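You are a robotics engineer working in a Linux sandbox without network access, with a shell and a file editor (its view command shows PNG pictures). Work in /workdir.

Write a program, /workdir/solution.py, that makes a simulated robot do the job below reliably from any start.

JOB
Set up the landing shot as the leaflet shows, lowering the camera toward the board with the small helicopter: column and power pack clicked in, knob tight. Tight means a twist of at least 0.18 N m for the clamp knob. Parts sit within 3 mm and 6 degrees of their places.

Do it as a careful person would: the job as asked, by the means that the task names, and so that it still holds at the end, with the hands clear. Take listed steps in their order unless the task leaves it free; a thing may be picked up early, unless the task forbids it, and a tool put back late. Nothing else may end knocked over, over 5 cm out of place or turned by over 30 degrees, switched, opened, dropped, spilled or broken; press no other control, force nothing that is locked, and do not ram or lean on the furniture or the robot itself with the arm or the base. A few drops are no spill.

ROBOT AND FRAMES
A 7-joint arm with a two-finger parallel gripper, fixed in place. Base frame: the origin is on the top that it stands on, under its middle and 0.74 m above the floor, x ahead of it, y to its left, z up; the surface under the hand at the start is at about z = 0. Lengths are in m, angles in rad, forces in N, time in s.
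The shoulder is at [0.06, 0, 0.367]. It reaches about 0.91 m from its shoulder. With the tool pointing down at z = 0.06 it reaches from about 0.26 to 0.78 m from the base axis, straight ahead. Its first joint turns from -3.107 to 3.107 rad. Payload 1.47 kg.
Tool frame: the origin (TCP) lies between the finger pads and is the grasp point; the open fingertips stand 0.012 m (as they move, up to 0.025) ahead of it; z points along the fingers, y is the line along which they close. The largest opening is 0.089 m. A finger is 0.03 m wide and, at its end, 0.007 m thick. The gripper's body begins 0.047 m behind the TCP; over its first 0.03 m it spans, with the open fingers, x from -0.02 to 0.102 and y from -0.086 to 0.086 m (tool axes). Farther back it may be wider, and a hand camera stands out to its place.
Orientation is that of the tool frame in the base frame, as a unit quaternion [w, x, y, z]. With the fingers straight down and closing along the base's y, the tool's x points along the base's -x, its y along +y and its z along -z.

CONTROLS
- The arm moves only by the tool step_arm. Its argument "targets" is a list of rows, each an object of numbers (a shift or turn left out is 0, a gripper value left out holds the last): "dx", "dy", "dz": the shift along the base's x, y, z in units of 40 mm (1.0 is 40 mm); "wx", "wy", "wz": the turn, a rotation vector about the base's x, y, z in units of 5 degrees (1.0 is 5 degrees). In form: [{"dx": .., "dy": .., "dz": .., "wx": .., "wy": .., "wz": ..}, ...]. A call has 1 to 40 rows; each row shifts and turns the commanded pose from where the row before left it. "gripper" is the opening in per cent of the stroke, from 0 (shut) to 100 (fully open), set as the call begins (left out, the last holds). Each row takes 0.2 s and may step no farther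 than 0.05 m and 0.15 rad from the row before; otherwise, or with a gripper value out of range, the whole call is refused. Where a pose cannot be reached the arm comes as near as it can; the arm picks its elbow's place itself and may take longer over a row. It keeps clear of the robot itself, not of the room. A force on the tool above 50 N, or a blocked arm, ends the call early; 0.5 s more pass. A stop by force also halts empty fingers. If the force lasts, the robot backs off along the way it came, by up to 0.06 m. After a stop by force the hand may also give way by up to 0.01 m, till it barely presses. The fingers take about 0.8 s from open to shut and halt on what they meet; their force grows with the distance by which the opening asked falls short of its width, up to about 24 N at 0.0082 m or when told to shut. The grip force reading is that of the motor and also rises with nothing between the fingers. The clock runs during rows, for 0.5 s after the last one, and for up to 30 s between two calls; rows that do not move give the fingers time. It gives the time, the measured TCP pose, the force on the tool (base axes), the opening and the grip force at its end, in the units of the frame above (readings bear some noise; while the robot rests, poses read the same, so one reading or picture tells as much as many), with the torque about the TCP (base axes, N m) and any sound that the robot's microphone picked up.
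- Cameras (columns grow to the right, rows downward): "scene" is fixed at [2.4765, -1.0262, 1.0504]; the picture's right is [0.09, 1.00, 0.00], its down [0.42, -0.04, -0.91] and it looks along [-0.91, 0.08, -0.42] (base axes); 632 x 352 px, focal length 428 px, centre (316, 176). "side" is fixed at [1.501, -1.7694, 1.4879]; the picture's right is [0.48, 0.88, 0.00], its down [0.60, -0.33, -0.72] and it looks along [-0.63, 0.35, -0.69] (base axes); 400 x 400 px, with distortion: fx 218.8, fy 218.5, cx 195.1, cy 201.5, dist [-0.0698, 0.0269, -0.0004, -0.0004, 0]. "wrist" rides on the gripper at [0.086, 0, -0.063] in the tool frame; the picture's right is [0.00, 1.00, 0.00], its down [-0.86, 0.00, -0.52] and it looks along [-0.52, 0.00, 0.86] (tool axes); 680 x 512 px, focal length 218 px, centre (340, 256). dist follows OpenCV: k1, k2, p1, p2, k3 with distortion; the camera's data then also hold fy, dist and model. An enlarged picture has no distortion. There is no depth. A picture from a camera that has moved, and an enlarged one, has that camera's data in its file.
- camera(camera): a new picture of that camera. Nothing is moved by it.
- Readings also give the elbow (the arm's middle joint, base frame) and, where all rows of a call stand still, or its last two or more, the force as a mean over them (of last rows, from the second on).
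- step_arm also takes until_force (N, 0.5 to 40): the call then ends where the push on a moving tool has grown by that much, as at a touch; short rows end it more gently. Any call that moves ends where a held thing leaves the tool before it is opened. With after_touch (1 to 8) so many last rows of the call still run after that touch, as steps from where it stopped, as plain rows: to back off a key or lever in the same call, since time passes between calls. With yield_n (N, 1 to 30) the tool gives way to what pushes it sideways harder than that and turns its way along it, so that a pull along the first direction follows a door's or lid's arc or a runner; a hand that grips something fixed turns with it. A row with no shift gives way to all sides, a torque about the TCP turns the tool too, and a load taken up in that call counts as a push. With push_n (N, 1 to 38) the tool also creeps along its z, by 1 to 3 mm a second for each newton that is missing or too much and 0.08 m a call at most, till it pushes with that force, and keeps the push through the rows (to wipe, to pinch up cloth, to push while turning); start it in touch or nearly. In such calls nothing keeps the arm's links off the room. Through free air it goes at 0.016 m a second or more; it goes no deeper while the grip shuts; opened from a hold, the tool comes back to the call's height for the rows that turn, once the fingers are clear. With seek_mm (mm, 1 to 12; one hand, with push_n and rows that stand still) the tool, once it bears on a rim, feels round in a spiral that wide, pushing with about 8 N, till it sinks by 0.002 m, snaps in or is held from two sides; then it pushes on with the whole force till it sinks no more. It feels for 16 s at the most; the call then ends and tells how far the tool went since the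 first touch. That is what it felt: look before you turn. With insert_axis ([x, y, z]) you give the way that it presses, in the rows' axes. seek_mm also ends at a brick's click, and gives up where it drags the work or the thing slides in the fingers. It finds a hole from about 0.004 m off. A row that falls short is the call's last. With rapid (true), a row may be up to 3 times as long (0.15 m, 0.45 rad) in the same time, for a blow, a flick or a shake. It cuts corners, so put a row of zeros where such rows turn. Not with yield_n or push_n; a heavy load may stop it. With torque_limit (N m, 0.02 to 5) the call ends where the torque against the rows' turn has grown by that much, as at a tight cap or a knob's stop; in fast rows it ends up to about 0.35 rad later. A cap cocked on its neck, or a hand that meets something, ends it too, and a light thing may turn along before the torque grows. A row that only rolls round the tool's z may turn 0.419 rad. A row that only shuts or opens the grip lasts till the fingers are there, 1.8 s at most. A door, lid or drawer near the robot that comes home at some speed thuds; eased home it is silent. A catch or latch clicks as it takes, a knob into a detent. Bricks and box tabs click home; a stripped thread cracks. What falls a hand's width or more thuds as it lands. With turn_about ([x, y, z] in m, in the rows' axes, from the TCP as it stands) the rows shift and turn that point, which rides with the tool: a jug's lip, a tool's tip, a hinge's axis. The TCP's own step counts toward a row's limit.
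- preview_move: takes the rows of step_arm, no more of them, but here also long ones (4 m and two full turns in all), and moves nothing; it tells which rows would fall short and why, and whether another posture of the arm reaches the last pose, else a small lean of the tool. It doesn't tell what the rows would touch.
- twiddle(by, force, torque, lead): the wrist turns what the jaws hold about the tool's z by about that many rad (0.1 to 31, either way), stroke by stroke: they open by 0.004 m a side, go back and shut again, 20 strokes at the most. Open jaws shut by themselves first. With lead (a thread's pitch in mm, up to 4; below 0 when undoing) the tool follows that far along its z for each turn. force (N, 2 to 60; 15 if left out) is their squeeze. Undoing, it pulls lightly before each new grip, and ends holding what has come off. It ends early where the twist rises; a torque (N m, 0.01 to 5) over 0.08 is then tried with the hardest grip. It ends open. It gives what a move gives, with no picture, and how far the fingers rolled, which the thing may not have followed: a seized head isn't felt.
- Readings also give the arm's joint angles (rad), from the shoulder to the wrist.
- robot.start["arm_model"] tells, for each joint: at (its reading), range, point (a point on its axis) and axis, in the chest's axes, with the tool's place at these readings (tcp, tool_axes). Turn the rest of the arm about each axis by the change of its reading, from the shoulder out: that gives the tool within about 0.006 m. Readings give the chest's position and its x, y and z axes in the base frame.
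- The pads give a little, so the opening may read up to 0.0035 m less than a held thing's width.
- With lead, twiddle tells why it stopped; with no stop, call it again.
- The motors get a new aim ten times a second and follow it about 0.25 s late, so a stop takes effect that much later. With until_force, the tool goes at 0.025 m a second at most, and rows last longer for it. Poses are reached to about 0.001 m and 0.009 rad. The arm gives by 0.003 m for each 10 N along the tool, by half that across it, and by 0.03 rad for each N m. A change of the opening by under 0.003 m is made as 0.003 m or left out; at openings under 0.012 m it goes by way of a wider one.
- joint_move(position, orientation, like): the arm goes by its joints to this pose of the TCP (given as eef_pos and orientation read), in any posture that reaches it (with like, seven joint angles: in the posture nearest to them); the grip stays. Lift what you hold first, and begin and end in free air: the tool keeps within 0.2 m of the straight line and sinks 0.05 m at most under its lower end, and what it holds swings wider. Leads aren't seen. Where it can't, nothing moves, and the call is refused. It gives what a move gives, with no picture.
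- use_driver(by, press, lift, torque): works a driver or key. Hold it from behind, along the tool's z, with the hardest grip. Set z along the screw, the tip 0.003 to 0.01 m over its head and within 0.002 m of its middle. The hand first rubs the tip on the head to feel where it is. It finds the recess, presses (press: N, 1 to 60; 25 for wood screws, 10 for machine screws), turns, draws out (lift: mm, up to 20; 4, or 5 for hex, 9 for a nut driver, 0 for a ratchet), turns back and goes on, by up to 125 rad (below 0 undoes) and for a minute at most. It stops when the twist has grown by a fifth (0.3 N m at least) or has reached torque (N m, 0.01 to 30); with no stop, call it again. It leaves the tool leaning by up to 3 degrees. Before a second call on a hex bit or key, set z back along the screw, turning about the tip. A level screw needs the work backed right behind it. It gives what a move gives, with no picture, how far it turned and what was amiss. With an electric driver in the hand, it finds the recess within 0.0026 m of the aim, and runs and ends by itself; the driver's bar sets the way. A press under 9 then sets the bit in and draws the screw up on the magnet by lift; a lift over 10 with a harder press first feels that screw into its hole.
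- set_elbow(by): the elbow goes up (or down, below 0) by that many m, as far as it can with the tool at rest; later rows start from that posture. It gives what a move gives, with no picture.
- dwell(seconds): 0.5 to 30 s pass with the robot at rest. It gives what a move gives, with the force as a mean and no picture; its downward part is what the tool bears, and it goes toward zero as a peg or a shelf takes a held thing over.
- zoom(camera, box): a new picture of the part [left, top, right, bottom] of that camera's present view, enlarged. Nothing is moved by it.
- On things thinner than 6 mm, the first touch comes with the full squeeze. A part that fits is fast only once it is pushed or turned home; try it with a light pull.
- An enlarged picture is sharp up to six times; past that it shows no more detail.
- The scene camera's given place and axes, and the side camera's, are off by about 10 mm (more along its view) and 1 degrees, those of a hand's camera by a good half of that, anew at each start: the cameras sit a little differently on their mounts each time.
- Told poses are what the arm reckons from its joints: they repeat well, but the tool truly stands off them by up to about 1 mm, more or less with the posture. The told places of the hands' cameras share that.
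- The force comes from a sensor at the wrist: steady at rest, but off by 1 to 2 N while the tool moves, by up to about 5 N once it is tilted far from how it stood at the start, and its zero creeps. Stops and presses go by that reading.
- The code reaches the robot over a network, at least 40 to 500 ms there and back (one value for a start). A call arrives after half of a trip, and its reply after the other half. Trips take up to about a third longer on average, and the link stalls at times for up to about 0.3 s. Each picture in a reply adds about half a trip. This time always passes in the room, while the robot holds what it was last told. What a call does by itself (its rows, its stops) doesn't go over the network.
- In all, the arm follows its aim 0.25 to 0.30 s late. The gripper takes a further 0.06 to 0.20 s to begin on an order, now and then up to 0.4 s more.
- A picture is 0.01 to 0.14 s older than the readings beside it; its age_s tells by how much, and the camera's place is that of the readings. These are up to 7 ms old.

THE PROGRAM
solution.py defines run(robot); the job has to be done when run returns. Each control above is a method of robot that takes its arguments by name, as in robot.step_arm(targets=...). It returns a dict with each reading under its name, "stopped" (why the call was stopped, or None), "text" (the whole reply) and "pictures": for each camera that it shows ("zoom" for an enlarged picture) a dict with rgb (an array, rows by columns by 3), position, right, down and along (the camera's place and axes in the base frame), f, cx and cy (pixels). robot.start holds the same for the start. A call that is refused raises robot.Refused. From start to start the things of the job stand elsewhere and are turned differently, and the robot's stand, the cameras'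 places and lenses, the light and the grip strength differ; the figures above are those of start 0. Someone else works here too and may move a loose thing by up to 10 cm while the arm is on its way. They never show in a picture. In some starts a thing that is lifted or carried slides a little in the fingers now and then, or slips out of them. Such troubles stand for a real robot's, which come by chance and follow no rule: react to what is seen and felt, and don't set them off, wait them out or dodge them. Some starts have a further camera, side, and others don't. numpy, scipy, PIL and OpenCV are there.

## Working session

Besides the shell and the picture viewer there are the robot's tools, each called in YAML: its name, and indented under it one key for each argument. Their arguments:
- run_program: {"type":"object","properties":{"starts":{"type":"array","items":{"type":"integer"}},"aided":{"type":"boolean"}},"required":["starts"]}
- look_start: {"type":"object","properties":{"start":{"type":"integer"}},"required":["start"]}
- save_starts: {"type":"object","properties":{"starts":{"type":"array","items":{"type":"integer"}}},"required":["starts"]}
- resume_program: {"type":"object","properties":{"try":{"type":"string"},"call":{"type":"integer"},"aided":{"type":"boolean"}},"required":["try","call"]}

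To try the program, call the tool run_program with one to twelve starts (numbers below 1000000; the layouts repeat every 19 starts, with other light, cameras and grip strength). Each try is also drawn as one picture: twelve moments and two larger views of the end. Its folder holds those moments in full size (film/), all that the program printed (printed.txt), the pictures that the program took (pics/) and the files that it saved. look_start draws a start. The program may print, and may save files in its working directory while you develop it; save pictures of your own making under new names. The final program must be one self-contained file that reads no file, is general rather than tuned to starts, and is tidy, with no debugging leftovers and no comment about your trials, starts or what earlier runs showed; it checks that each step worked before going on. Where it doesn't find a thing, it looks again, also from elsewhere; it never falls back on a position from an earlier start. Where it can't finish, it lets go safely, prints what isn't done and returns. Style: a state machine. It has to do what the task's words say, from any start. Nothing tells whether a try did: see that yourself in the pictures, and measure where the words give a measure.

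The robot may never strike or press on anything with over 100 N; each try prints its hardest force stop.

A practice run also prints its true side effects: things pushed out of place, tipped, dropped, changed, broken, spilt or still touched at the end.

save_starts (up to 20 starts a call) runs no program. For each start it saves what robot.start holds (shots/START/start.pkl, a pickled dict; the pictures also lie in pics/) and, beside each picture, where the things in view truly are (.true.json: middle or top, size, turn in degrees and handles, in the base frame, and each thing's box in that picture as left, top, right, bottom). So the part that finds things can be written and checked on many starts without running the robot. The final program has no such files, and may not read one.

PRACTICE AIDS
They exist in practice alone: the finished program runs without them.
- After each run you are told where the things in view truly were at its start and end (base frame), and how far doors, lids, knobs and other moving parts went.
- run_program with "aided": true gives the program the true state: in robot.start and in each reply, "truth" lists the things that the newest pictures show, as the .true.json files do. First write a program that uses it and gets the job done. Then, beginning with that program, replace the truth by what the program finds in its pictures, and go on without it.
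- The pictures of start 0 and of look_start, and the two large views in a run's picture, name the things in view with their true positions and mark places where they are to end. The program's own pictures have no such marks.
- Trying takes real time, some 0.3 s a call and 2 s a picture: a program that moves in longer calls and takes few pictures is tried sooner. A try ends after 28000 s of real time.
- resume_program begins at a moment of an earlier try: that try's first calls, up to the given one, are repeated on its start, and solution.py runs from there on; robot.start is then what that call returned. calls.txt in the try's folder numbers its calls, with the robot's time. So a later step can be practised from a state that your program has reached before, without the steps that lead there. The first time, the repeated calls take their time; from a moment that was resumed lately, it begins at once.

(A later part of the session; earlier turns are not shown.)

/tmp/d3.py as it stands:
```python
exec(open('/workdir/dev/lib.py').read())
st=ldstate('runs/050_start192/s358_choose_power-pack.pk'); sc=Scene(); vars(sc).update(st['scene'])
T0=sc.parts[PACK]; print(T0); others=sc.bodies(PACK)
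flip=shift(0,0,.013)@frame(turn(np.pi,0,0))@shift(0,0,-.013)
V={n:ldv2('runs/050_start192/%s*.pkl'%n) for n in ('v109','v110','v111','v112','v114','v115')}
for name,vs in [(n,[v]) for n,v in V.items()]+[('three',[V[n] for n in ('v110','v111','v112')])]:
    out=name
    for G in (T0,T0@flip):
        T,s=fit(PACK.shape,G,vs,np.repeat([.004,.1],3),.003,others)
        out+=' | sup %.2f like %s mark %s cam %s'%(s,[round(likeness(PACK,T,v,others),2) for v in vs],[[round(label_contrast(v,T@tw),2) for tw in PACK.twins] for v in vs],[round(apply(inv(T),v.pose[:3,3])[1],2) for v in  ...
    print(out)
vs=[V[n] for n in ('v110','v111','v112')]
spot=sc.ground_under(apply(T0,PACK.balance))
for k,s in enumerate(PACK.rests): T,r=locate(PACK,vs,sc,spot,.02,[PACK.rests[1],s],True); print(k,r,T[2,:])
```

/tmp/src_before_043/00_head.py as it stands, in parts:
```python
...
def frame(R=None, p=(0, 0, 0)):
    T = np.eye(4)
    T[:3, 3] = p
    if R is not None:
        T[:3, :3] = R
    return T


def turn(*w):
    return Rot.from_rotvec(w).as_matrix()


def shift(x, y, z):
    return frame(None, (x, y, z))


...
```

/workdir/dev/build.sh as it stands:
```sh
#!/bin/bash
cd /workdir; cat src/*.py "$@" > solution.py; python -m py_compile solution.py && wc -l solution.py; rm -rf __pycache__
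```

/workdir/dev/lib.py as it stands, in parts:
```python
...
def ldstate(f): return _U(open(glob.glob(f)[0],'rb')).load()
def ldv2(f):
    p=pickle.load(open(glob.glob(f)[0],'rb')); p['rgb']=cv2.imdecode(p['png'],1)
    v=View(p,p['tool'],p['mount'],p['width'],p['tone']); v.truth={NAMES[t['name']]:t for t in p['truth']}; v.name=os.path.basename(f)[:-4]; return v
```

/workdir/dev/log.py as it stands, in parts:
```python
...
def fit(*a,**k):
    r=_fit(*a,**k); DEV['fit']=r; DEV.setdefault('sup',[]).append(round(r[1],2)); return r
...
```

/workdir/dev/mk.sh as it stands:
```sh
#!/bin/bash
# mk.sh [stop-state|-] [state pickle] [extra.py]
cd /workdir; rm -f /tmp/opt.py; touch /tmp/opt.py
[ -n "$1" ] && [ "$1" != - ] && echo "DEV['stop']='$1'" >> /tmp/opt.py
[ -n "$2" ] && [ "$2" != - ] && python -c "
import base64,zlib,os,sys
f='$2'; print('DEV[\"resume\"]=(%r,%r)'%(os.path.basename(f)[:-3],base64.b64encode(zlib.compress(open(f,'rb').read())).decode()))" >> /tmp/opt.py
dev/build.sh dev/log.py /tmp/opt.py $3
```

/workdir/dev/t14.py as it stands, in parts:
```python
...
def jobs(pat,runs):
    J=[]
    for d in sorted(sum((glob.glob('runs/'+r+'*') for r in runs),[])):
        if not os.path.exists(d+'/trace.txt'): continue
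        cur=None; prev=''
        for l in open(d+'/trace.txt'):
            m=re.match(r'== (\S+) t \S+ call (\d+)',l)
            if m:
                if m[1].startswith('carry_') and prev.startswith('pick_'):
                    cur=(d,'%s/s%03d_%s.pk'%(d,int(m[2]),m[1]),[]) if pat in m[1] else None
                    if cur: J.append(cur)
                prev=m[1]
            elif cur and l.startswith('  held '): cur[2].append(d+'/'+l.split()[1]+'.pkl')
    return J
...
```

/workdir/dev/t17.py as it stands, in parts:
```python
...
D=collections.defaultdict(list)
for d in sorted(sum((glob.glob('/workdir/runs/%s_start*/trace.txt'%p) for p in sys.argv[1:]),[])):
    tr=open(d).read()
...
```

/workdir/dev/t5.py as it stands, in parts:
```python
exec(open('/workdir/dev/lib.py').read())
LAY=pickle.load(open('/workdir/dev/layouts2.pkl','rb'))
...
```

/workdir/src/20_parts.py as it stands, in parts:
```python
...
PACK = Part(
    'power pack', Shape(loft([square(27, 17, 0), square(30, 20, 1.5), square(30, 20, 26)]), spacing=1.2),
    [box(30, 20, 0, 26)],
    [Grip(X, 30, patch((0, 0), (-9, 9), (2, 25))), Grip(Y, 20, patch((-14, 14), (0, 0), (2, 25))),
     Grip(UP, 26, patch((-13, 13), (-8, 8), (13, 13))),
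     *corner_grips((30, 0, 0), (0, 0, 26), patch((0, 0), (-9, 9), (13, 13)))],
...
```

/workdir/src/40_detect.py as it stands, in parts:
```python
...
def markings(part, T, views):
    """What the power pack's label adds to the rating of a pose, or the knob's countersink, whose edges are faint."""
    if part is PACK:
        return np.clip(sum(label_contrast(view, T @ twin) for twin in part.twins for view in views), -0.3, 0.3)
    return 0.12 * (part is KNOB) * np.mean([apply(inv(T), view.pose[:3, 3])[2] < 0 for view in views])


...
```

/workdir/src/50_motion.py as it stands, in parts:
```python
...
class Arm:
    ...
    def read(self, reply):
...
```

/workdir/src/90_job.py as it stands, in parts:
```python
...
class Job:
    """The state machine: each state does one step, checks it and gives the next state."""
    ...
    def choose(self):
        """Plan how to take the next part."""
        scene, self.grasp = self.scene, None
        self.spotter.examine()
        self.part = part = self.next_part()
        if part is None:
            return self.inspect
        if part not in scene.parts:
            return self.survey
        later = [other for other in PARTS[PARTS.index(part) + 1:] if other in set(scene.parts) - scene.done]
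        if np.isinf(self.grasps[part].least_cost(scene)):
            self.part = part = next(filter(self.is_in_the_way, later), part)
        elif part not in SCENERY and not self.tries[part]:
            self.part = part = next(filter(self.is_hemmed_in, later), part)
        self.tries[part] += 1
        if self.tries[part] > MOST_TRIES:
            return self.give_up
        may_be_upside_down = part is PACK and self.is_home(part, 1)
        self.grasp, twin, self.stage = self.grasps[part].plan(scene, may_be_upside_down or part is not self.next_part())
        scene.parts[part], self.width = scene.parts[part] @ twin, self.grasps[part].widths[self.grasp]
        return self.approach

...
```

```bash
cd /workdir; cat > /tmp/d4.py <<'E'
exec(open('/workdir/dev/lib.py').read())
import re
flip=shift(0,0,.013)@frame(turn(np.pi,0,0))@shift(0,0,-.013)
for d in sorted(glob.glob('runs/048*')+glob.glob('runs/050*')+glob.glob('runs/04[12]*')):
    L=open(d+'/trace.txt').read().split('\n'); out=[]; pend=[]
    for l in L:
        m=re.match(r'  locate (\S+) power pack (\S+)',l)
        if m and float(m.group(2))>.5: pend.append(m.group(1))
        m=re.match(r'== (\S+) t \S+ call (\d+)',l)
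        if m and pend:
            st=ldstate(d+'/s%03d_%s.pk'%(int(m.group(2)),m.group(1))); T=st['scene']['parts'].get(PACK)
            if T is not None and m.group(1).split('_')[0] in('choose','approach','pick'):
                v=ldv2(d+'/'+pend[-1]+'.pkl'); T,s=fit(PACK.shape,T,[v],np.repeat([.003,.05],3),.003)
                out.append('%s z%d s%.1f %.2f/%.2f'%(pend[-1][5:8],round(T[2,2]),s,markings(PACK,T,[v]),markings(PACK,T@flip,[v])))
            pend=[]
    print(d[5:],' | '.join(out[:6]))
E
python /tmp/d4.py
```

```text
041_start140 sur z0 s0.8 0.30/-0.30 | app z0 s0.8 0.30/-0.30
041_start141 sur z0 s0.8 0.30/-0.30 | app z0 s0.9 0.30/-0.30 | cho z1 s0.9 0.15/-0.15 | app z1 s1.0 0.02/-0.02
041_start142 sur z0 s0.8 0.30/-0.30 | app z0 s0.9 0.30/-0.30
041_start143 sur z0 s0.9 0.30/-0.30 | app z0 s0.9 0.30/-0.30
041_start144 sur z0 s0.7 0.30/-0.30
041_start145 sur z0 s0.8 0.29/-0.29 | app z0 s0.8 0.30/-0.30
041_start146 sur z0 s0.8 0.30/-0.30 | app z0 s0.8 0.30/-0.30 | cho z0 s0.9 0.30/-0.30 | app z0 s0.9 0.30/-0.30
041_start147 sur z0 s0.8 0.30/-0.30 | app z0 s0.9 0.30/-0.30
042_start148 sur z0 s0.8 0.30/-0.30
042_start149 sur z0 s0.9 0.30/-0.30
042_start150 sur z0 s0.9 0.30/-0.30
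042_start151 sur z0 s0.8 0.26/-0.26 | app z0 s0.7 0.18/-0.18 | cho z0 s0.9 0.30/-0.30 | app z0 s0.9 0.30/-0.30
042_start152 sur z0 s0.8 0.30/-0.30 | sur z0 s0.8 0.30/-0.30
042_start153 sur z0 s0.7 0.30/-0.30
042_start155 sur z0 s0.8 0.30/-0.30
042_start156 sur z0 s0.8 0.25/-0.25 | app z0 s0.9 0.30/-0.30 | sur z0 s0.8 0.30/-0.30
042_start158 sur z0 s0.7 0.30/-0.30
042_start159 sur z0 s0.9 0.30/-0.30 | app z0 s0.9 0.30/-0.30 | sur z-1 s0.8 0.16/-0.16 | app z-1 s0.8 0.00/0.00 | cho z0 s0.8 0.22/-0.22 | app z0 s1.0 0.00/0.00
042_start160 sur z0 s0.9 0.30/-0.30
042_start161 sur z0 s0.8 0.30/-0.30 | app z0 s0.9 0.30/-0.30 | sur z0 s0.8 0.30/-0.30 | app z0 s0.9 0.30/-0.30
048_start171 sur z0 s0.8 0.30/-0.30 | app z0 s0.9 0.30/-0.30 | sur z0 s0.4 -0.30/0.30 | app z1 s0.5 0.04/-0.04 | pic z1 s0.2 0.30/-0.30 | pic z0 s0.6 0.30/-0.30
048_start172 sur z0 s0.7 0.30/-0.30 | app z0 s0.9 0.30/-0.30 | cho z0 s0.3 0.30/-0.30 | app z0 s0.7 0.00/0.00 | pic z0 s0.6 0.30/-0.30 | app z0 s0.4 -0.30/0.30
048_start173 sur z0 s0.6 0.30/-0.30 | app z0 s0.6 0.30/-0.30 | cho z0 s0.8 0.30/-0.30 | app z0 s0.9 0.30/-0.30
048_start174 sur z0 s0.8 0.30/-0.30 | app z0 s0.9 0.30/-0.30
048_start175 sur z0 s0.8 0.27/-0.27 | app z0 s0.9 0.30/-0.30 | sur z0 s0.8 0.30/-0.30 | app z0 s0.8 0.30/-0.30
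048_start176 sur z0 s0.8 0.30/-0.30 | app z0 s0.9 0.30/-0.30
048_start177 sur z0 s0.7 0.30/-0.30 | app z0 s0.9 0.30/-0.30
048_start178 sur z0 s0.8 0.30/-0.30 | app z0 s0.9 0.30/-0.30
048_start179 sur z0 s0.8 0.30/-0.30 | app z0 s0.9 0.30/-0.30
048_start180 sur z0 s0.8 0.30/-0.30 | app z0 s0.9 0.30/-0.30
048_start181 sur z0 s0.9 0.26/-0.26
048_start182 sur z0 s0.9 0.30/-0.30 | app z0 s0.9 0.30/-0.30
050_start183 sur z0 s0.8 0.30/-0.30 | app z0 s1.0 0.30/-0.30 | cho z1 s0.9 0.30/-0.30 | app z1 s1.0 0.30/-0.30
050_start184 sur z0 s0.7 0.30/-0.30 | app z0 s0.9 0.30/-0.30 | cho z0 s0.8 0.30/-0.30 | app z0 s0.9 0.30/-0.30
050_start185 sur z0 s0.8 0.30/-0.30 | app z0 s0.9 0.30/-0.30
050_start186 sur z0 s0.8 0.30/-0.30 | app z0 s1.0 0.30/-0.30 | cho z1 s0.9 0.24/-0.24 | app z1 s1.0 0.30/-0.30
050_start187 sur z0 s0.9 0.30/-0.30 | app z0 s0.8 0.13/-0.13 | cho z0 s0.9 0.30/-0.30 | app z0 s0.9 0.30/-0.30
050_start188 sur z0 s0.9 0.30/-0.30 | app z0 s0.9 0.30/-0.30
050_start189 sur z0 s0.8 0.30/-0.30 | app z0 s0.7 0.24/-0.24 | cho z0 s0.8 0.30/-0.30 | app z0 s0.9 0.30/-0.30
050_start190 sur z0 s0.8 0.30/-0.30 | app z0 s0.9 0.30/-0.30
050_start191 sur z0 s0.7 0.30/-0.30 | app z0 s0.9 0.30/-0.30
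050_start192 sur z0 s0.6 0.30/-0.30 | app z0 s0.6 0.30/-0.30 | cho z0 s0.8 0.30/-0.30 | app z0 s0.9 0.30/-0.30 | sur z1 s0.9 0.00/0.00 | app z1 s0.9 0.00/0.00
050_start193 sur z0 s0.8 0.30/-0.30 | app z0 s0.9 0.30/-0.30
050_start194 sur z0 s0.8 0.30/-0.30 | app z0 s0.9 0.30/-0.30 | cho z0 s0.8 0.30/-0.30 | app z0 s0.9 0.27/-0.27
```

```bash
cd /workdir; python /tmp/d3.py | tail -6; cat > dev/x_flip.py <<'E'


_mk=markings; WRONG=[True]
def markings(part,T,views): return _mk(part,T,views)*(-1 if part is PACK and WRONG[0] else 1)
_ch=Job.choose
def choose(self):
    if WRONG[0] is True and PACK in self.scene.parts:
        WRONG[0]=1; self.scene.parts[PACK]=self.scene.parts[PACK]@shift(0,0,.013)@frame(turn(np.pi,0,0))@shift(0,0,-.013)
    return _ch(self)
Job.choose=choose
_st=Job.seat
def seat(self):
    if self.part is PACK: WRONG[0]=False
    return _st(self)
Job.seat=seat
E
ls runs/050_start190/s*choose_camera*; tail -2 runs/050_start190/calls.txt; tail -3 runs/050_start190/trace.txt | cut -c1-100; grep -B3 "== choose_camera" runs/050_start190/trace.txt | cut -c1-120; grep -c . runs/050_start190/calls.txt; grep REFUSED runs/050_start190/trace.txt | cut -c1-80
```

```text
0 0.6746825282125215 [-0.0013  1.      0.0005  0.0275]
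1 0.6746825282125215 [-0.0013  1.      0.0005  0.0275]
2 0.8878692913732744 [-0.0012  0.0017 -1.      0.0505]
3 0.6746825282125215 [-0.0013  1.      0.0005  0.0275]
4 0.6746825282125215 [-0.0013  1.      0.0005  0.0275]
5 0.6746825282125215 [-0.0013  1.      0.0005  0.0275]
runs/050_start190/s276_choose_camera.pk
340 689.5 s zoom
341 689.8 s zoom
  placed lamp 0.78 off [ 0.6  0.6 -0.8] [ 0.3 -0.  -0.2] err [0.2 0.2 0.2] 52.7 tilt 0
  placed camera 0.65 off [ 0.4 -0.5  0.1] [ 0.2 -0.1 -0.1] err [-0.4 -0.4 -0.2] 179.6 tilt 0
  placed power pack 0.89 off [0.  0.4 1.3] [ 0.9 -0.1 -0.5] err [-0.5 -0.2  1.1] -179.9 tilt 1
   #275 swing [518.3  34.7 243.5] [-0.28, 0.28, -0.02, 2.1, 0.91, 1.28, -2.38] off 0.04
  seat v091_check_camera sup 0.83 change [-0.3 -1.5 -0. ] -0.0
  placed camera 0.63 off [ 0.5 -0.4 -0. ] [-0.6 -0.2 -0.1] err [ 0.5 -0.4  0.4] 179.6 tilt 0
== choose_camera t 612.1 call 276 cpu 84
341
   REFUSED it found no way there; nothing moved {'position': [0.5063854141388037
   REFUSED it found no way there; nothing moved {'position': [0.5063854141388037
   REFUSED it found no way there; nothing moved {'position': [0.5501029356448532
```

```bash
cd /workdir; dev/mk.sh - runs/050_start190/s276_choose_camera.pk dev/x_flip.py
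```

```text
2191 solution.py
```

resume_program:
  try: "050_start190"
  call: 276
  aided: true

```text
start 190: the program ran to its end; ended at 913 s after 186 calls; force stops 0; side effects: none; picture: runs/051_start190/film.png
truly, at the start (base frame, m): black boulder middle [0.264, 0.121, 0.015], turned 32.0 degrees; white boulder middle [0.185, 0.054, 0.015], turned 82.0 degrees; small helicopter middle [0.52, 0.024, 0.035], turned 128.0 degrees; camera bracket middle [0.811, 0.166, 0.009], turned 110.0 degrees; ring lamp middle [0.717, -0.036, 0.017], turned -70.0 degrees; descent camera middle [0.818, -0.063, 0.038], turned 114.0 degrees; column middle [0.238, 0.257, 0.015], turned -33.0 degrees; clamp knob middle [0.628, 0.052, 0.009], turned -167.0 degrees; power pack middle [0.698, 0.245, 0.01], turned -92.0 degrees; camera rig leaflet middle [0.572, 0.437, 0.133], turned -1.0 degrees
truly, at the end (base frame, m): black boulder middle [0.432, 0.148, 0.033], turned 0.0 degrees; white boulder middle [0.608, 0.205, 0.033], turned 0.0 degrees; small helicopter middle [0.521, 0.165, 0.053], turned 0.0 degrees; camera bracket middle [0.52, 0.211, 0.167], turned 0.0 degrees; ring lamp middle [0.52, 0.164, 0.171], turned -53.0 degrees; descent camera middle [0.52, 0.164, 0.194], turned 180.0 degrees; column middle [0.52, 0.27, 0.104], turned 180.0 degrees; clamp knob middle [0.52, 0.27, 0.185], turned -148.0 degrees; power pack middle [0.52, 0.164, 0.235], turned -180.0 degrees; camera rig leaflet middle [0.572, 0.437, 0.133], turned -1.0 degrees
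carry: the arm was stopped: the held thing left the tool; the commanded pose is now the measured one
seat: the power pack does not find its seat
seat: the power pack does not find its seat
seat: the power pack does not find its seat
The landing shot is set up.
end t 910.0 calls 462 cpu 46 troubles 4
```

```bash
cd /workdir; grep -v swing runs/051_start190/trace.txt | grep -E "^==|TROUBLE|left|locate|snap" | cut -c1-130 | awk '{printf "%s ; ", $0} END {print ""}' | sed 's/power.pack/P/g; s/ call [0-9]* cpu [0-9]*//g' | cut -c1-5000
```

```text
== choose_camera t 0 ; == approach_P t 0 ;   locate v002_approach_P P 1.63 err [-1.1 -0.   1.2] tilt 89/90 ; == pick_P t 639.4 ;   locate v003_pick_P P 1.69 err [-0.6 -0.1  1.9] tilt 89/90 ; == carry_P t 649.9 ;    #289 joint_move 0 [0 0 0]  -> [696.3 171.1 113.7] F [ 1.2 -2.4 -1.5] T [180. 120.  40.] w 0.0 stopped: the held thing left the  ;   TROUBLE the arm was stopped: the held thing left the tool; the commanded pose is now the measured one ; == recover_P t 655.0 ; == survey_P t 656.3 ;   locate v006_survey_P P 0.79 err [-2.4  0.1  1. ] tilt 90/90 ;   locate v009_survey_P P 0.87 err [-0.8  0.1 -0.2] tilt 90/90 ; == choose_P t 671.8 ; == approach_P t 671.8 ;   locate v011_approach_P P 1.29 err [-1.1 -1.1  0.3] tilt 88/90 ; == pick_P t 683.2 ;   locate v012_pick_P P 1.39 err [-1.3  0.3  0.7] tilt 87/90 ; == carry_P t 693.9 ; == set_down_P t 699.1 ;   left 2.2 ; == choose_P t 710.8 ;   locate v017_choose_P P 0.97 err [-0.3 -0.8  0.2] tilt 87/90 ; == approach_P t 724.5 ;   locate v019_approach_P P 1.69 err [ 0.1 -1.1  1.5] tilt 88/90 ; == pick_P t 734.6 ;   locate v020_pick_P P 1.79 err [-0.1 -0.7  1.6] tilt 89/90 ; == carry_P t 745.1 ; == align_P t 752.4 ; == seat_P t 756.4 ;   left -4.4 ;   TROUBLE the P does not find its seat ;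 == recover_P t 759.1 ; == carry_P t 762.6 ; == align_P t 763.9 ; == seat_P t 767.0 ;   left -5.1 ;   TROUBLE the P does not find its seat ; == recover_P t 769.5 ; == carry_P t 773.0 ; == align_P t 774.3 ; == seat_P t 777.5 ;   left -4.7 ;   TROUBLE the P does not find its seat ; == recover_P t 780.2 ; == carry_P t 783.8 ; == set_down_P t 790.6 ;   left 1.3 ; == choose_P t 802.4 ;   locate v034_choose_P P 0.97 err [-0.1 -0.1  0.3] tilt 90/90 ; == approach_P t 810.2 ;   locate v036_approach_P P 1.74 err [0.2 0.3 1.2] tilt 91/90 ; == pick_P t 821.3 ;   locate v037_pick_P P 1.86 err [-0.2 -0.1  0.9] tilt 91/90 ; == carry_P t 831.4 ; == align_P t 839.7 ; == seat_P t 843.1 ;   left 2.1 ; == true_up_P t 862.7 ; == release_P t 863.6 ; == press_P t 867.4 ;   left 1.2 ;    #424 step_arm 8 [0 0 0] {'push_n': 14} -> [521.  165.  271.9] F [-2.8  1.9 11.8] T [210. 170. -10.] w 0.0 heard: snap ; == check_P t 886.1 ; == choose_P t 892.6 ; == inspect_ t 892.6 ; 
```

```bash
cd /workdir && cat dev/build.sh && ls src dev && wc -l src/*.py && awk 'length>120 {print FILENAME": "FNR}' src/*.py
```

```text
#!/bin/bash
cd /workdir; cat src/*.py "$@" > solution.py; python -m py_compile solution.py && wc -l solution.py; rm -rf __pycache__
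dev:
ba.py
ba2.py
base.py
boardpar.pkl
boardpar2.pkl
boulders0.pkl
boulders1.pkl
build.sh
carve.py
clip.py
clipped.pkl
dense_black.pkl
dense_white.pkl
devfit.py
devutil.py
e1.py
e2.py
e3.py
e4.py
e5.py
f1.py
f2.py
f3.py
f4.py
f5.py
final.py
keep.py
kin.py
layouts.pkl
layouts.py
layouts2.pkl
ld.py
leafcheck.py
lib.py
log.py
mk.sh
mont.py
pm.py
sim.py
sub.py
t1.py
t10.py
t11.py
t12.py
t13.py
t14.py
t15.py
t16.py
t17.py
t18.py
t19.py
t2.py
t20.py
t21.py
t22.py
t23.py
t3.py
t4.py
t5.py
t6.py
t7.py
t8.py
t9.py
tr.sh
vis.py
x_drop.py
x_drop2.py
x_fault.py
x_flip.py

src:
00_head.py
10_shapes.py
20_parts.py
30_vision.py
40_detect.py
50_motion.py
55_grasp.py
60_pilot.py
70_spotter.py
90_job.py
    82 src/00_head.py
   164 src/10_shapes.py
   200 src/20_parts.py
   182 src/30_vision.py
   158 src/40_detect.py
   314 src/50_motion.py
   210 src/55_grasp.py
   215 src/60_pilot.py
   127 src/70_spotter.py
   403 src/90_job.py
  2055 total
```

```bash
cd /workdir && cat src/00_head.py src/10_shapes.py src/20_parts.py
```

```text
"""Build the landing shot rig with the hand camera and the wrist force sensor.

The board calibrates the camera. Each part is found by fitting its model to the pictures, picked
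with a grasp that is clear both where it lies and where it goes (or turned on the table first),
measured in the hand, seated by feel and checked. The states are the methods of Job.
"""
import collections
import copy
import functools
import itertools

import cv2
import numpy as np
from scipy.optimize import least_squares
from scipy.spatial import ConvexHull
from scipy.spatial.transform import Rotation as Rot

UP = np.array([0., 0., 1.])


class Trouble(Exception):
    """A step did not go as planned."""


class Refusal(Trouble):
    """The robot would not take a call, and has not moved."""


# ------------------------------------------------------------------ frames
def frame(R=None, p=(0, 0, 0)):
    T = np.eye(4)
    T[:3, 3] = p
    if R is not None:
        T[:3, :3] = R
    return T


def turn(*w):
    return Rot.from_rotvec(w).as_matrix()


def shift(x, y, z):
    return frame(None, (x, y, z))


def flat(x, y, yaw, z=0.):
    return frame(turn(0, 0, yaw), (x, y, z))


def twist(x):
    return frame(turn(*x[3:6]), x[:3])


def inv(T):
    return frame(T[:3, :3].T, -T[:3, :3].T @ T[:3, 3])


def apply(T, points):
    """Points carried by one pose, or by each of a stack of poses."""
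    points = np.asarray(points)
    moved = points @ np.swapaxes(T[..., :3, :3], -1, -2)
    return moved + (T[..., None, :3, 3] if points.ndim > 1 else T[..., :3, 3])


def rotation_between(A, B):
    return Rot.from_matrix(B[:3, :3] @ A[:3, :3].T).as_rotvec()


def yaw_of(T):
    return np.arctan2(T[1, 0] - T[0, 1], T[0, 0] + T[1, 1])


def levelled(T):
    return flat(*T[:2, 3], yaw_of(T), T[2, 3])


def norm(v, axis=-1):
    return np.linalg.norm(v, axis=axis)


def unit(v):
    return v / (norm(v)[..., None] + 1e-15)


# ------------------------------------------------------------------ meshes
def square(sx, sy, z, x=0., y=0.):
    return np.array([[x + a * sx / 2, y + b * sy / 2, z] for a, b in ((1, 1), (-1, 1), (-1, -1), (1, -1))])


def rounded_square(side, r, z):
    a = np.arange(4) * np.pi / 6
    corner = np.column_stack([side / 2 - r + r * np.cos(a), side / 2 - r + r * np.sin(a), np.full(4, z)])
    return np.vstack([corner @ turn(0, 0, k * np.pi / 2).T for k in range(4)])


def circle(r, z, x=0., y=0., n=32):
    a = np.arange(n) * 2 * np.pi / n
    return np.column_stack([x + r * np.cos(a), y + r * np.sin(a), np.full(n, z)])


def loft(rings, hollow=False):
    """A solid through rings that rise along its outside; hollow joins the last ring to the first."""
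    n, m = len(rings[0]), len(rings)
    faces = []
    for k in range(m if hollow else m - 1):
        a, b = k * n, (k + 1) % m * n
        faces += [[a + i, a + (i + 1) % n, b + (i + 1) % n, b + i] for i in range(n)]
    if not hollow:
        faces += [list(range(n))[::-1], list(range((m - 1) * n, m * n))]
    return np.vstack(rings), faces


def block(sx, sy, z0, z1, x=0., y=0.):
    return loft([square(sx, sy, z0, x, y), square(sx, sy, z1, x, y)])


def post(r, z0, z1, x=0., y=0., n=32):
    return loft([circle(r, z0, x, y, n), circle(r, z1, x, y, n)])


def tube(profile, x=0., y=0.):
    return loft([circle(r, z, x, y) for r, z in profile], hollow=True)


def rod(a, b, r):
    a, b = np.array(a), np.array(b)
    ring = circle(r, 0, n=8) @ Rot.align_vectors([b - a], [UP])[0].as_matrix().T
    return loft([a + ring, b + ring])


def lump(points, core=None):
    """The convex hull of points, or with a core the solid round it that has them all for corners."""
    points = np.reshape(points, (-1, 3))
    hull = ConvexHull(points if core is None else unit(points - core))
    faces = [list(f if np.cross(*(hull.points[f[1:]] - hull.points[f[0]])) @ n[:3] > 0 else f[::-1])
             for f, n in zip(hull.simplices, hull.equations)]
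    return points, faces


def turned(solid, *w, to=(0, 0, 0)):
    return apply(frame(turn(*w), to), solid[0]), solid[1]


class Shape:
    """A mesh, given in mm, with sample points along the edges that can show in a picture."""

    def __init__(self, *solids, spacing=2., crease=0.6):
        self.pieces, triangles, edges, first = [], [], {}, 0
        for v, faces in solids:
            for face in faces:
                c = v[face] - v[face].mean(0)
                normal = unit(np.cross(c, np.roll(c, -1, 0)).sum(0))
                f = [first + i for i in face]
                triangles += [[f[0], f[i], f[i + 1]] for i in range(1, len(f) - 1)]
                for a, b in zip(f, f[1:] + f[:1]):
                    edges.setdefault((min(a, b), max(a, b)), []).append(normal)
            self.pieces.append(slice(first, first + len(v)))
            first += len(v)
        self.v, self.triangles = np.vstack([v for v, _ in solids]) / 1000, np.array(triangles)
        rows = []
        for (a, b), normals in edges.items():
            if normals[0] @ normals[-1] < 0.99999:
                along = self.v[b] - self.v[a]
                n = max(1, round(1000 * norm(along) / spacing))
                rows += [[self.v[a] + (i + 0.5) / n * along, unit(along), normals[0], normals[-1]] for i in range(n)]
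        self.points, self.along, self.n1, self.n2 = np.array(rows).transpose(1, 0, 2)
        self.sharp = (self.n1 * self.n2).sum(1) < np.cos(crease)
        self.middle = (self.v.min(0) + self.v.max(0)) / 2
        self.radius = norm(self.v - self.middle).max()


def box(sx, sy, z0, z1, x=0., y=0., rounded=False):
    """A box, given in mm, for keeping clear: its pose, its half sizes and whether it is a cylinder."""
    return shift(x / 1000, y / 1000, (z0 + z1) / 2000), np.array([sx, sy, z1 - z0]) / 2000, rounded


def drum(r, z0, z1, x=0., y=0.):
    return box(2 * r, 2 * r, z0, z1, x, y, rounded=True)


# ------------------------------------------------------- the fixed scenery
GROUND, FLOOR, SOCKET_TOP = 18., 19.5, 59.
SOCKET, LANDING_RING, BLACK_CRATER, WHITE_CRATER = (0, 75), (0, -30), (-87, -45), (87, 10)
CRATER = [(40.1, FLOOR), (34.6, 24.3), (32, 24.3), (28, FLOOR)]
BOARD_SOLIDS = [
    loft([square(280, 230, 0), square(280, 230, 23.9), square(260, 210, 23.9), square(260, 210, FLOOR)]),
    loft([square(s, s, z, *SOCKET) for s, z in
          ((48.2, FLOOR), (48.2, SOCKET_TOP), (41.2, SOCKET_TOP), (36.5, SOCKET_TOP - 2.3), (36.5, FLOOR))], True),
    tube([(44.2, FLOOR), (44.2, 25.1), (41.5, 25.1), (38.6, FLOOR)], *LANDING_RING),
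    tube(CRATER, *BLACK_CRATER), tube(CRATER, *WHITE_CRATER),
    block(22, 24, 0, 3, -151), block(22, 24, 0, 3, 151)]
BOARD, BOARD_CLOSE = Shape(*BOARD_SOLIDS, spacing=6.), Shape(*BOARD_SOLIDS, spacing=2.)
BOARD_TRIM = Shape(
    *(block(280, 12, 0, 24, 0, y) for y in (-110, 110)), *(block(12, 230, 0, 24, x) for x in (-135, 135)),
    *(turned(block(8, 17, FLOOR, 25, 41.5), 0, 0, k * np.pi / 8, to=(*LANDING_RING, 0)) for k in range(16)),
    block(50, 50, FLOOR, SOCKET_TOP, *SOCKET), *BOARD_SOLIDS[-2:], spacing=100.)
BOARD_BOXES = [box(280, 230, 0, 22), box(326, 24, 0, 7), box(48.2, 48.2, 0, SOCKET_TOP, *SOCKET),
               *(box(280, 10, 0, 24.5, 0, y) for y in (-110, 110)), *(box(10, 230, 0, 24.5, x) for x in (-135, 135))]

LEAFLET = Shape(turned(block(420, 1, 0, 297), -0.524, 0, 0, to=(0, -95, 7)), spacing=8.)
LEAFLET_BOXES = [(frame(turn(-0.524, 0, 0), (0, -0.004, 0.124)), np.array([0.214, 0.024, 0.155]), False),
                 box(430, 100, 0, 150, 0, 55)]
WALL_BOXES = [box(4000, 1000, 0, 2000, 0, 860)]

STAND = Shape(block(288, 360, 68, 100, -8, 42), post(68, 100, 450, 60, 0, 12), post(115, 0, 68, 0, 0, 12), spacing=50.)
STAND_BOXES = [box(288, 360, 66, 101, -8, 42), drum(115, 0, 70), drum(66, 100, 290, 60, 0),
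               drum(110, 290, 430, 60, 0), drum(55, 100, 1300, -120, 175)]


# ---------------------------------------------------------------- the hand
STROKE = 0.0888
PAD_SPHERES = 64
CAMERA_IN_TOOL = frame(np.column_stack([(0, 1, 0), unit(np.array([-0.856, 0, -0.517])),
                                        unit(np.array([-0.517, 0, 0.856]))]), (0.086, 0, -0.063))


def fingertip(width):
    """How far the fingertips stand ahead of the TCP at this opening."""
    return np.sqrt(0.055 ** 2 - (width / 2 - 0.009) ** 2) - 0.0297


def hand_spheres(width):
    """The hand as rows of x, y, z and radius in the tool frame, those of the pads first."""
    half, tip = width / 2, fingertip(width)
    finger = [(x, half + y, tip - z, 0.001) for x in (-0.014, -0.007, 0, 0.007, 0.014) for y in (0.001, 0.006)
              for z in (0.001, 0.007, 0.014, 0.024, 0.035) if z < 0.002 or abs(x) > 0.01]
    finger += [(x, half + 0.009, tip - z, 0.006) for x in (-0.005, 0.005) for z in (0.014, 0.024, 0.034)]
    finger += [(0, half + y, tip - z, 0.013) for y, z in ((0.010, 0.044), (0.022, 0.056), (0.031, 0.068))]
    finger += [(0, half / 2 + 0.038, -0.075, 0.013)]
    body = [(x, y, -0.055, 0.009) for x in (-0.015, 0, 0.015) for y in (-0.043, -0.028, -0.014, 0, 0.014, 0.028, 0.043)]
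    body += [(0, y, z, r) for y in (-0.022, 0.022) for z, r in ((-0.085, 0.036), (-0.12, 0.043))]
    body += [(0, 0, -0.16, 0.058), (0, 0, -0.2, 0.052), (0, 0, -0.24, 0.052),
             (0.083, 0, -0.068, 0.029), (0.055, 0, -0.088, 0.016), (-0.05, 0, -0.093, 0.030)]
    return np.vstack([np.repeat(finger, 2, axis=0) * np.tile([[1, 1, 1, 1], [1, -1, 1, 1]], (len(finger), 1)), body])


def hand_shape(width):
    """What of the hand can hide things from its camera."""
    half, tip = 500 * width, 1000 * fingertip(width)
    solids = [block(48, 104, -150, -44)]
    for side in (-1, 1):
        solids += [block(33, 9, tip - 38, tip + 1, 0, side * (half + 3.5)),
                   block(24, 10, tip - 38, tip - 6, 0, side * (half + 11)),
                   lump([(x, side * y, z) for x in (-14, 14) for y, z in
                         ((half, tip - 36), (half + 18, tip - 34), (half + 44, tip - 66), (45, -90), (12, -72))])]
    return Shape(*solids, spacing=100.)


# --------------------------------------------------------------- the parts
ROUND = 24


class Grip:
    """Two opposite sides for the pads, given in mm: the closing axis, their distance and points between them
    (or pairs of facing points on them), of which the pads must cover a share with a margin. With less
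    margin than firm the grip is a makeshift, which only serves to move or turn the part on the table."""

    def __init__(self, axis, width, points, share=0.3, margin=3., firm=0., cost=0.):
        self.axis, self.share, self.cost = np.array(axis, float), share, cost
        self.width, self.margin, self.firm = width / 1000, margin / 1000, firm / 1000
        self.points = np.reshape(points, (len(points), -1, 3))[::1 + len(points) // 80] / 1000


def corner_grips(one, other, points):
    """The grips across the corners of a block with these two sides."""
    diagonals = np.add(one, other), np.subtract(one, other)
    return [Grip(unit(diagonal), norm(diagonal), points, margin=4.5, firm=np.inf) for diagonal in diagonals]


def patch(xs, ys, zs):
    """A grid of points over these three spans."""
    return list(itertools.product(*(np.linspace(a, b, 1 + int((b - a) / 2.5)) for a, b in (xs, ys, zs))))


class Part:
    """A part's model and what the leaflet asks of it.

    Its frame is at the middle of its foot. It sits at the offset seat from the part that bears it (or
    from the board), goes in by depth, looks the same in folds turns about its z, has its weight (N)
    at balance and stands on the points of its hull (by default its shape's). Lengths are given in mm.
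    """

    def __init__(self, name, shape, boxes, grips, colour, seat, depth, folds, weight, balance, bearer=None, hull=None):
        self.name, self.shape, self.boxes, self.grips, self.colour = name, shape, boxes, grips, colour
        self.seat, self.depth, self.bearer = shift(*np.array(seat) / 1000), depth / 1000, bearer
        self.folds, self.weight, self.balance = folds, weight, np.array(balance) / 1000
        self.hull = shape.v if hull is None else hull / 1000
        self.twins = np.array([flat(0, 0, 2 * np.pi * k / folds) for k in range(folds)])
        cells = np.unique(np.round(shape.points / 0.008), axis=0, return_index=True)[1]
        self.spheres = np.column_stack([shape.points[cells], np.full(len(cells), 0.002)])
        self.stances, self.rests = self.find_stances(0.0015), self.find_stances(-0.0035)

    def find_stances(self, least):
        """The poses on a table with its balance point this far within its foot: upright, then the steadiest."""
        v, found = self.hull - self.balance, []
        for normal in np.unique(np.round(ConvexHull(v).equations[:, :3], 4), axis=0):
            R = Rot.align_vectors([-UP], [normal])[0].as_matrix()
            points = v @ R.T
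            foot = ConvexHull(points[points[:, 2] < points[:, 2].min() + 0.0004, :2], qhull_options='QJ')
            found.append((-foot.equations[:, 2].max(), R))
        kept = [np.eye(3)]
        for margin, R in sorted(found, key=lambda entry: -entry[0]):
            if margin > least and all((self.twins[:, :3, :3] @ R[2] @ other[2]).max() < 0.96 for other in kept):
                kept.append(R)
        return [self.set_on_table(R) for R in kept]

    def set_on_table(self, R):
        """The pose with this attitude in which it touches the table, with its balance point over the origin."""
        return frame(R, (*-R[:2] @ self.balance, -(self.hull @ R[2]).min()))

    def rights_itself(self, R, stance):
        """Whether the part, let go in this attitude, rolls into this stance."""
        v, up = self.hull - self.balance, R[2]
        for _ in range(80):
            foot = v[(v @ up).argmin()]
            up = unit(up + 0.015 * unit(foot - (foot @ up) * up))
        return (self.twins[:, :3, :3] @ up @ stance[2, :3]).max() > 0.98

    def turned_like(self, T, like):
        """Of the poses that look the same as T, the one nearest to like."""
        yaw, step = yaw_of(inv(T) @ like), 2 * np.pi / self.folds
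        return T @ flat(0, 0, yaw if self.folds == ROUND else step * round(yaw / step))

    def is_near(self, T, other):
        """Whether the part lies much the same in two poses."""
        return norm(apply(self.turned_like(T, other), self.shape.v) - apply(other, self.shape.v)).max() < 0.007


def boulder(name, corners, flats, colour, crater, balance):
    """A boulder also rests on flats, each given as the way up and the height of its middle when it does.
    It is gripped where its outermost points face each other, with the pads well past both, and rather not
    across its length, where it tends to turn."""
    hull, grips = np.array(corners), []
    for *up, height in flats:
        hull += np.outer(np.maximum(0, ((0, 0, 15) - hull) @ unit(np.array(up)) - height), unit(np.array(up)))
    hull[:, 2] = np.maximum(hull[:, 2], 0)
    points = 1000 * Shape(lump(hull, core=(0, 0, 14))).points
    for rise, count in ((0, 18), (0.4, 9), (-0.4, 9), (0.8, 6), (-0.8, 6), (1.2, 3), (-1.2, 3), (np.pi / 2, 1)):
        for axis in (turn(0, 0, k * np.pi / count) @ turn(0, rise, 0)[:, 0] for k in range(count)):
            along = points @ axis
            near, far = points[along < along.min() + 1.5], points[along > along.max() - 1.5]
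            pairs = np.array(list(itertools.product(near, far)))
            pairs = pairs[unit(pairs[:, 1] - pairs[:, 0]) @ axis > 0.96]
            if len(pairs):
                width = np.ptp(along) - 1.5
                grips.append(Grip(axis, width, pairs, share=0, margin=4.5, firm=6.5, cost=0.12 * max(0, width - 38)))
    boxes = [box(*np.ptp(points[:, :2], axis=0), 0, points[:, 2].max())]
    shape = Shape(lump(corners, core=(0, 0, 14)), crease=3)
    return Part(name, shape, boxes, grips, colour, (*crater, GROUND), 7, 1, 0.8, balance, hull=hull)


def helicopter_shape():
    solids = [block(27.4, 27.4, 15, 40), post(4.8, 40, 65, n=12), block(29.5, 29.5, 65, 69.5)]
    for a, b in itertools.product((-1, 1), repeat=2):
        solids += [post(3.4, 0, 4, 24.1 * a, 24.1 * b, 12), rod((24.1 * a, 24.1 * b, 4), (17 * a, 17 * b, 35), 1.5)]
    blade = [(x, side * y, z) for x, y in ((5, 3.5), (20.6, 6.6), (62.7, 2.4)) for side in (-1, 1) for z in (-0.6, 0.6)]
    solids += [turned(lump(blade), 0, 0, yaw + half, to=(0, 0, z))
               for yaw, z in ((0.175, 48.8), (-0.175, 57.7)) for half in (0, np.pi)]
    return Shape(*solids, spacing=3., crease=1.)


def camera_shape():
    profile = [(44 - 6 * (1 - np.sin(a)), 3 * (1 - np.cos(a))) for a in np.arange(4) * np.pi / 6]
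    rings = [(side, 33 + z) for side, z in profile] + [(side, 67 - z) for side, z in profile[::-1]]
    rim = [(38, 28, 67), (38, 28, 75), (33.6, 23.6, 75), (30.6, 20.6, 73.5), (30.6, 20.6, 67)]
    return Shape(post(13.8, 0, 33), loft([rounded_square(side, max(side / 2 - 19, 0.2), z) for side, z in rings]),
                 loft([square(*ring) for ring in rim], hollow=True))


X, Y = (1, 0, 0), (0, 1, 0)
BLACK_BOULDER = boulder('black boulder', [
    (-5.7, -13.3, 0), (18.9, 0.4, 0), (1, -17.2, 0.4), (6.8, 10.3, 0.5), (17.5, -3.6, 0.5), (18.5, -3.1, 0.7),
    (-9.6, 13.2, 0.8), (17, 3.4, 1.3), (-1.1, -17.6, 1.9), (7.3, 10.9, 2.3), (-10, -10.3, 3.1), (-8.7, -12.5, 3.5),
    (-3.1, -16.9, 3.7), (-13, -5.2, 4), (-13.9, -8, 5.2), (-1.1, -18.5, 5.7), (19.5, 4.3, 6.7), (-16.3, 6, 6.8),
    (-16.5, 7.6, 8.1), (-18.5, -4.2, 8.7), (-4.8, -17.5, 9.2), (-15.1, -12.1, 10.1), (-20, 1.4, 10.5),
    (1.3, -18.6, 10.8), (-20.1, -6.9, 11), (-0.1, -18.8, 11), (-5.6, 15.1, 13.7), (-11.8, -16.3, 14.5),
    (-15.1, -14.1, 15.4), (-21.3, -8.5, 16), (-9.3, -17.6, 16.8), (-13.2, -14.8, 16.9), (-19.1, -10.6, 17.3),
    (-2.4, -18.4, 17.4), (-20.6, -6.7, 17.5), (-6.3, -16.6, 19.4), (5.4, -17.1, 20.5), (-3.6, 17.4, 20.8),
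    (-17.4, 5.3, 21.8), (10, 16.3, 22.5), (-1.3, 17.5, 22.7), (5.6, -15.8, 23.1), (9.5, -14.2, 23.3), (-5, 16.7, 23.4),
    (20.5, 10.2, 24.4), (17.7, 11.3, 25.2), (6.8, 15.9, 25.4), (11.4, -12.5, 25.4), (20.6, 8.9, 25.5),
    (-10.8, 11.2, 25.6), (18.3, 8.8, 26.9), (17.7, -7, 27.2), (18.5, 2.8, 29), (3.1, 11.5, 29.1), (18, -3.2, 30),
    (10.3, 8.1, 30.6)],
    [(0.275, 0.253, -0.928, 10.2), (-0.17, -0.96, 0.23, 14.2), (-0.76, 0.65, 0.02, 16.2), (0.64, -0.77, -0.03, 16.2)],
    'dark', BLACK_CRATER, (1, -0.2, 13.8))
WHITE_BOULDER = boulder('white boulder', [
    (-2.7, -4, 0), (2.2, 11.7, 0), (9.4, 10.6, 0), (4.8, 11.4, 0.4), (14.4, 6.3, 0.5), (19.2, -6.5, 0.5),
    (11.8, -13.2, 0.6), (11.6, 10, 0.7), (-17.2, 10.3, 0.8), (5.4, 14.1, 0.8), (14.5, -12.2, 0.8), (-12.8, -11, 0.9),
    (21, -1.9, 1), (15.3, 7.2, 1.5), (-5.1, -9.3, 3), (-19, 11.8, 4.3), (21.4, 1.5, 4.3), (-11.9, -13.9, 4.6),
    (21.2, 1.5, 4.7), (20.1, -7.2, 5.5), (9.7, 17.2, 5.6), (2.6, 16, 5.8), (3.7, 17.3, 6.3), (19, 5.3, 6.8),
    (-1.8, -18.2, 8.4), (-14.6, -10.4, 8.6), (3.4, -19, 9), (15.6, 15.7, 10.6), (13.6, -15.1, 11.1),
    (-16.8, 16.4, 12.2), (-20.8, 13.7, 13.3), (16.9, 14.8, 14.2), (-13.8, -8.2, 14.5), (-18.7, 16.1, 14.6),
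    (17, -10.8, 15.7), (-16.8, -2.6, 15.8), (17.7, -9.5, 16.9), (17, -8.2, 19), (14.4, 8.6, 22.3), (14.2, 11.4, 22.5),
    (-19.6, 12.3, 23.3), (3, -12.1, 23.7), (12.1, 9.6, 24.2), (-18.2, 10.5, 25.3), (13.1, -5.5, 26.6),
    (-6.6, 11.6, 27), (-16.7, 11.6, 27.1), (-6.5, 11.3, 27.3), (13.6, -0.3, 27.5), (-10.9, 5.4, 27.7),
    (-13.4, 9, 28.1), (12.1, -4.7, 28.1), (-10.6, 9.1, 28.2), (1.7, -8.5, 28.4), (-6.2, 1.6, 29.9),
    (3.3, -6.1, 30.8)],
    [(0.66, 0.56, -0.5, 10.2), (-0.165, 0.965, -0.205, 14.2), (-0.04, -0.95, -0.31, 14.2), (-0.94, -0.09, -0.32, 16.2)],
    'pale', WHITE_CRATER, (0.9, 1.5, 12.4))
HELICOPTER = Part(
    'helicopter', helicopter_shape(),
    [box(55, 55, 0, 14), box(48, 48, 14, 26), box(42, 42, 26, 40), box(127, 27, 47, 59), box(29.5, 29.5, 40, 69.5)],
    [Grip(Y, 29.5, patch((-14, 14), (0, 0), (65, 69)), 0.7), Grip(X, 29.5, patch((0, 0), (-14, 14), (65, 69)), 0.7),
     *corner_grips((29.5, 0, 0), (0, 29.5, 0), [(0, 0, 67)])],
    'dark', (*LANDING_RING, GROUND), 7, 2, 0.8, (0, 0, 35))
COLUMN = Part(
    'column', Shape(loft([square(33, 33, 0), square(36, 36, 1.5), square(36, 36, 43)]), block(22, 22, 43, 140),
                    block(14, 14, 140, 155), post(3.9, 155, 172, n=16)),
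    [box(36, 36, 0, 43), box(22, 22, 43, 140), box(14, 14, 140, 172)],
    [Grip(X, 22, patch((0, 0), (-10, 10), (48, 138)), 0.6), Grip(X, 36, patch((0, 0), (-17, 17), (3, 42)), 0.2),
     *corner_grips((36, 0, 0), (0, 0, 43), patch((0, 0), (-17, 17), (21.5, 21.5)))],
    'pale', (*SOCKET, GROUND), 41, 4, 3.2, (0, 0, 57))
BRACKET = Part(
    'bracket', Shape(loft([square(s, s, z) for s, z in ((28.6, 0), (28.6, 18), (14.6, 18), (14.6, 0))], hollow=True),
                     block(17.7, 65.3, 0, 18, 0, -46.95),
                     tube([(27, 0), (27, 18), (22.5, 18), (20.4, 16), (20.4, 0)], 0, -105)),
    [box(28.6, 28.6, 0, 18), box(17.7, 70, 0, 18, 0, -47), drum(27, 0, 18, 0, -105)],
    [Grip(X, 28.6, patch((0, 0), (-14, 14), (1, 17))), Grip(X, 17.7, patch((0, 0), (-76, -16), (1, 17))),
     Grip(UP, 18, patch((-8, 8), (-76, -16), (9, 9))),
     *corner_grips((28.6, 0, 0), (0, 28.6, 0), patch((0, 0), (0, 0), (1, 17))),
     *(Grip(turn(0, 0, yaw)[:, 0], 54, patch((0, 0), (-105, -105), (1, 17)), 0.5, firm=np.inf, cost=1 + yaw ** 4)
       for yaw in (-1, -0.65, 0, 0.65, 1))],
    'blue', (0, 0, 140), 32, 1, 0.6, (0, -58, 9), COLUMN)
KNOB = Part(
    'knob', Shape(tube([(16, 0), (16, 18), (4.3, 18), (4.3, 1), (5.6, 0)])), [drum(16, 0, 18)],
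    [Grip(X, 32, patch((0, 0), (0, 0), (1, 17))), Grip(UP, 18, patch((-11, 11), (-11, 11), (9, 9)))],
    'red', (0, 0, 18), 14, ROUND, 0.4, (0, 0, 9), BRACKET)
LAMP = Part(
    'lamp', Shape(tube([(19.5, 0), (19.5, 22.5), (26, 22.5), (26, 34), (16.45, 34), (14.4, 32.4), (14.4, 0)])),
    [drum(19.5, 0, 22), drum(26, 22, 34)],
    [Grip(X, 52, patch((0, 0), (0, 0), (23.5, 33.5)), 0.4), Grip(X, 39, patch((0, 0), (0, 0), (1, 22)), 0.5)],
    'pale', (0, -105, -4), 22, ROUND, 0.3, (0, 0, 22), BRACKET)
CAMERA = Part(
    'camera', camera_shape(), [drum(13.8, 0, 33), box(44, 44, 33, 67), box(38, 28, 67, 75)],
    [Grip(X, 44, patch((0, 0), (-19, 19), (36, 64))), Grip(Y, 44, patch((-19, 19), (0, 0), (36, 64))),
     *(Grip(axis, 27.6, patch((0, 0), (0, 0), (2, 31)), firm=np.inf) for axis in (X, Y))],
    'dark', (0, 0, 2), 32, 2, 0.9, (0, 0, 42), LAMP)
PACK = Part(
    'power pack', Shape(loft([square(27, 17, 0), square(30, 20, 1.5), square(30, 20, 26)]), spacing=1.2),
    [box(30, 20, 0, 26)],
    [Grip(X, 30, patch((0, 0), (-9, 9), (2, 25))), Grip(Y, 20, patch((-14, 14), (0, 0), (2, 25))),
     Grip(UP, 26, patch((-13, 13), (-8, 8), (13, 13))),
     *corner_grips((30, 0, 0), (0, 0, 26), patch((0, 0), (-9, 9), (13, 13)))],
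    'yellow', (0, 0, 66.5), 8.5, 2, 0.3, (0, 0, 13), CAMERA)
BOULDERS = [BLACK_BOULDER, WHITE_BOULDER]
SCENERY = [*BOULDERS, HELICOPTER]
PARTS = [*SCENERY, COLUMN, BRACKET, KNOB, LAMP, CAMERA, PACK]
```

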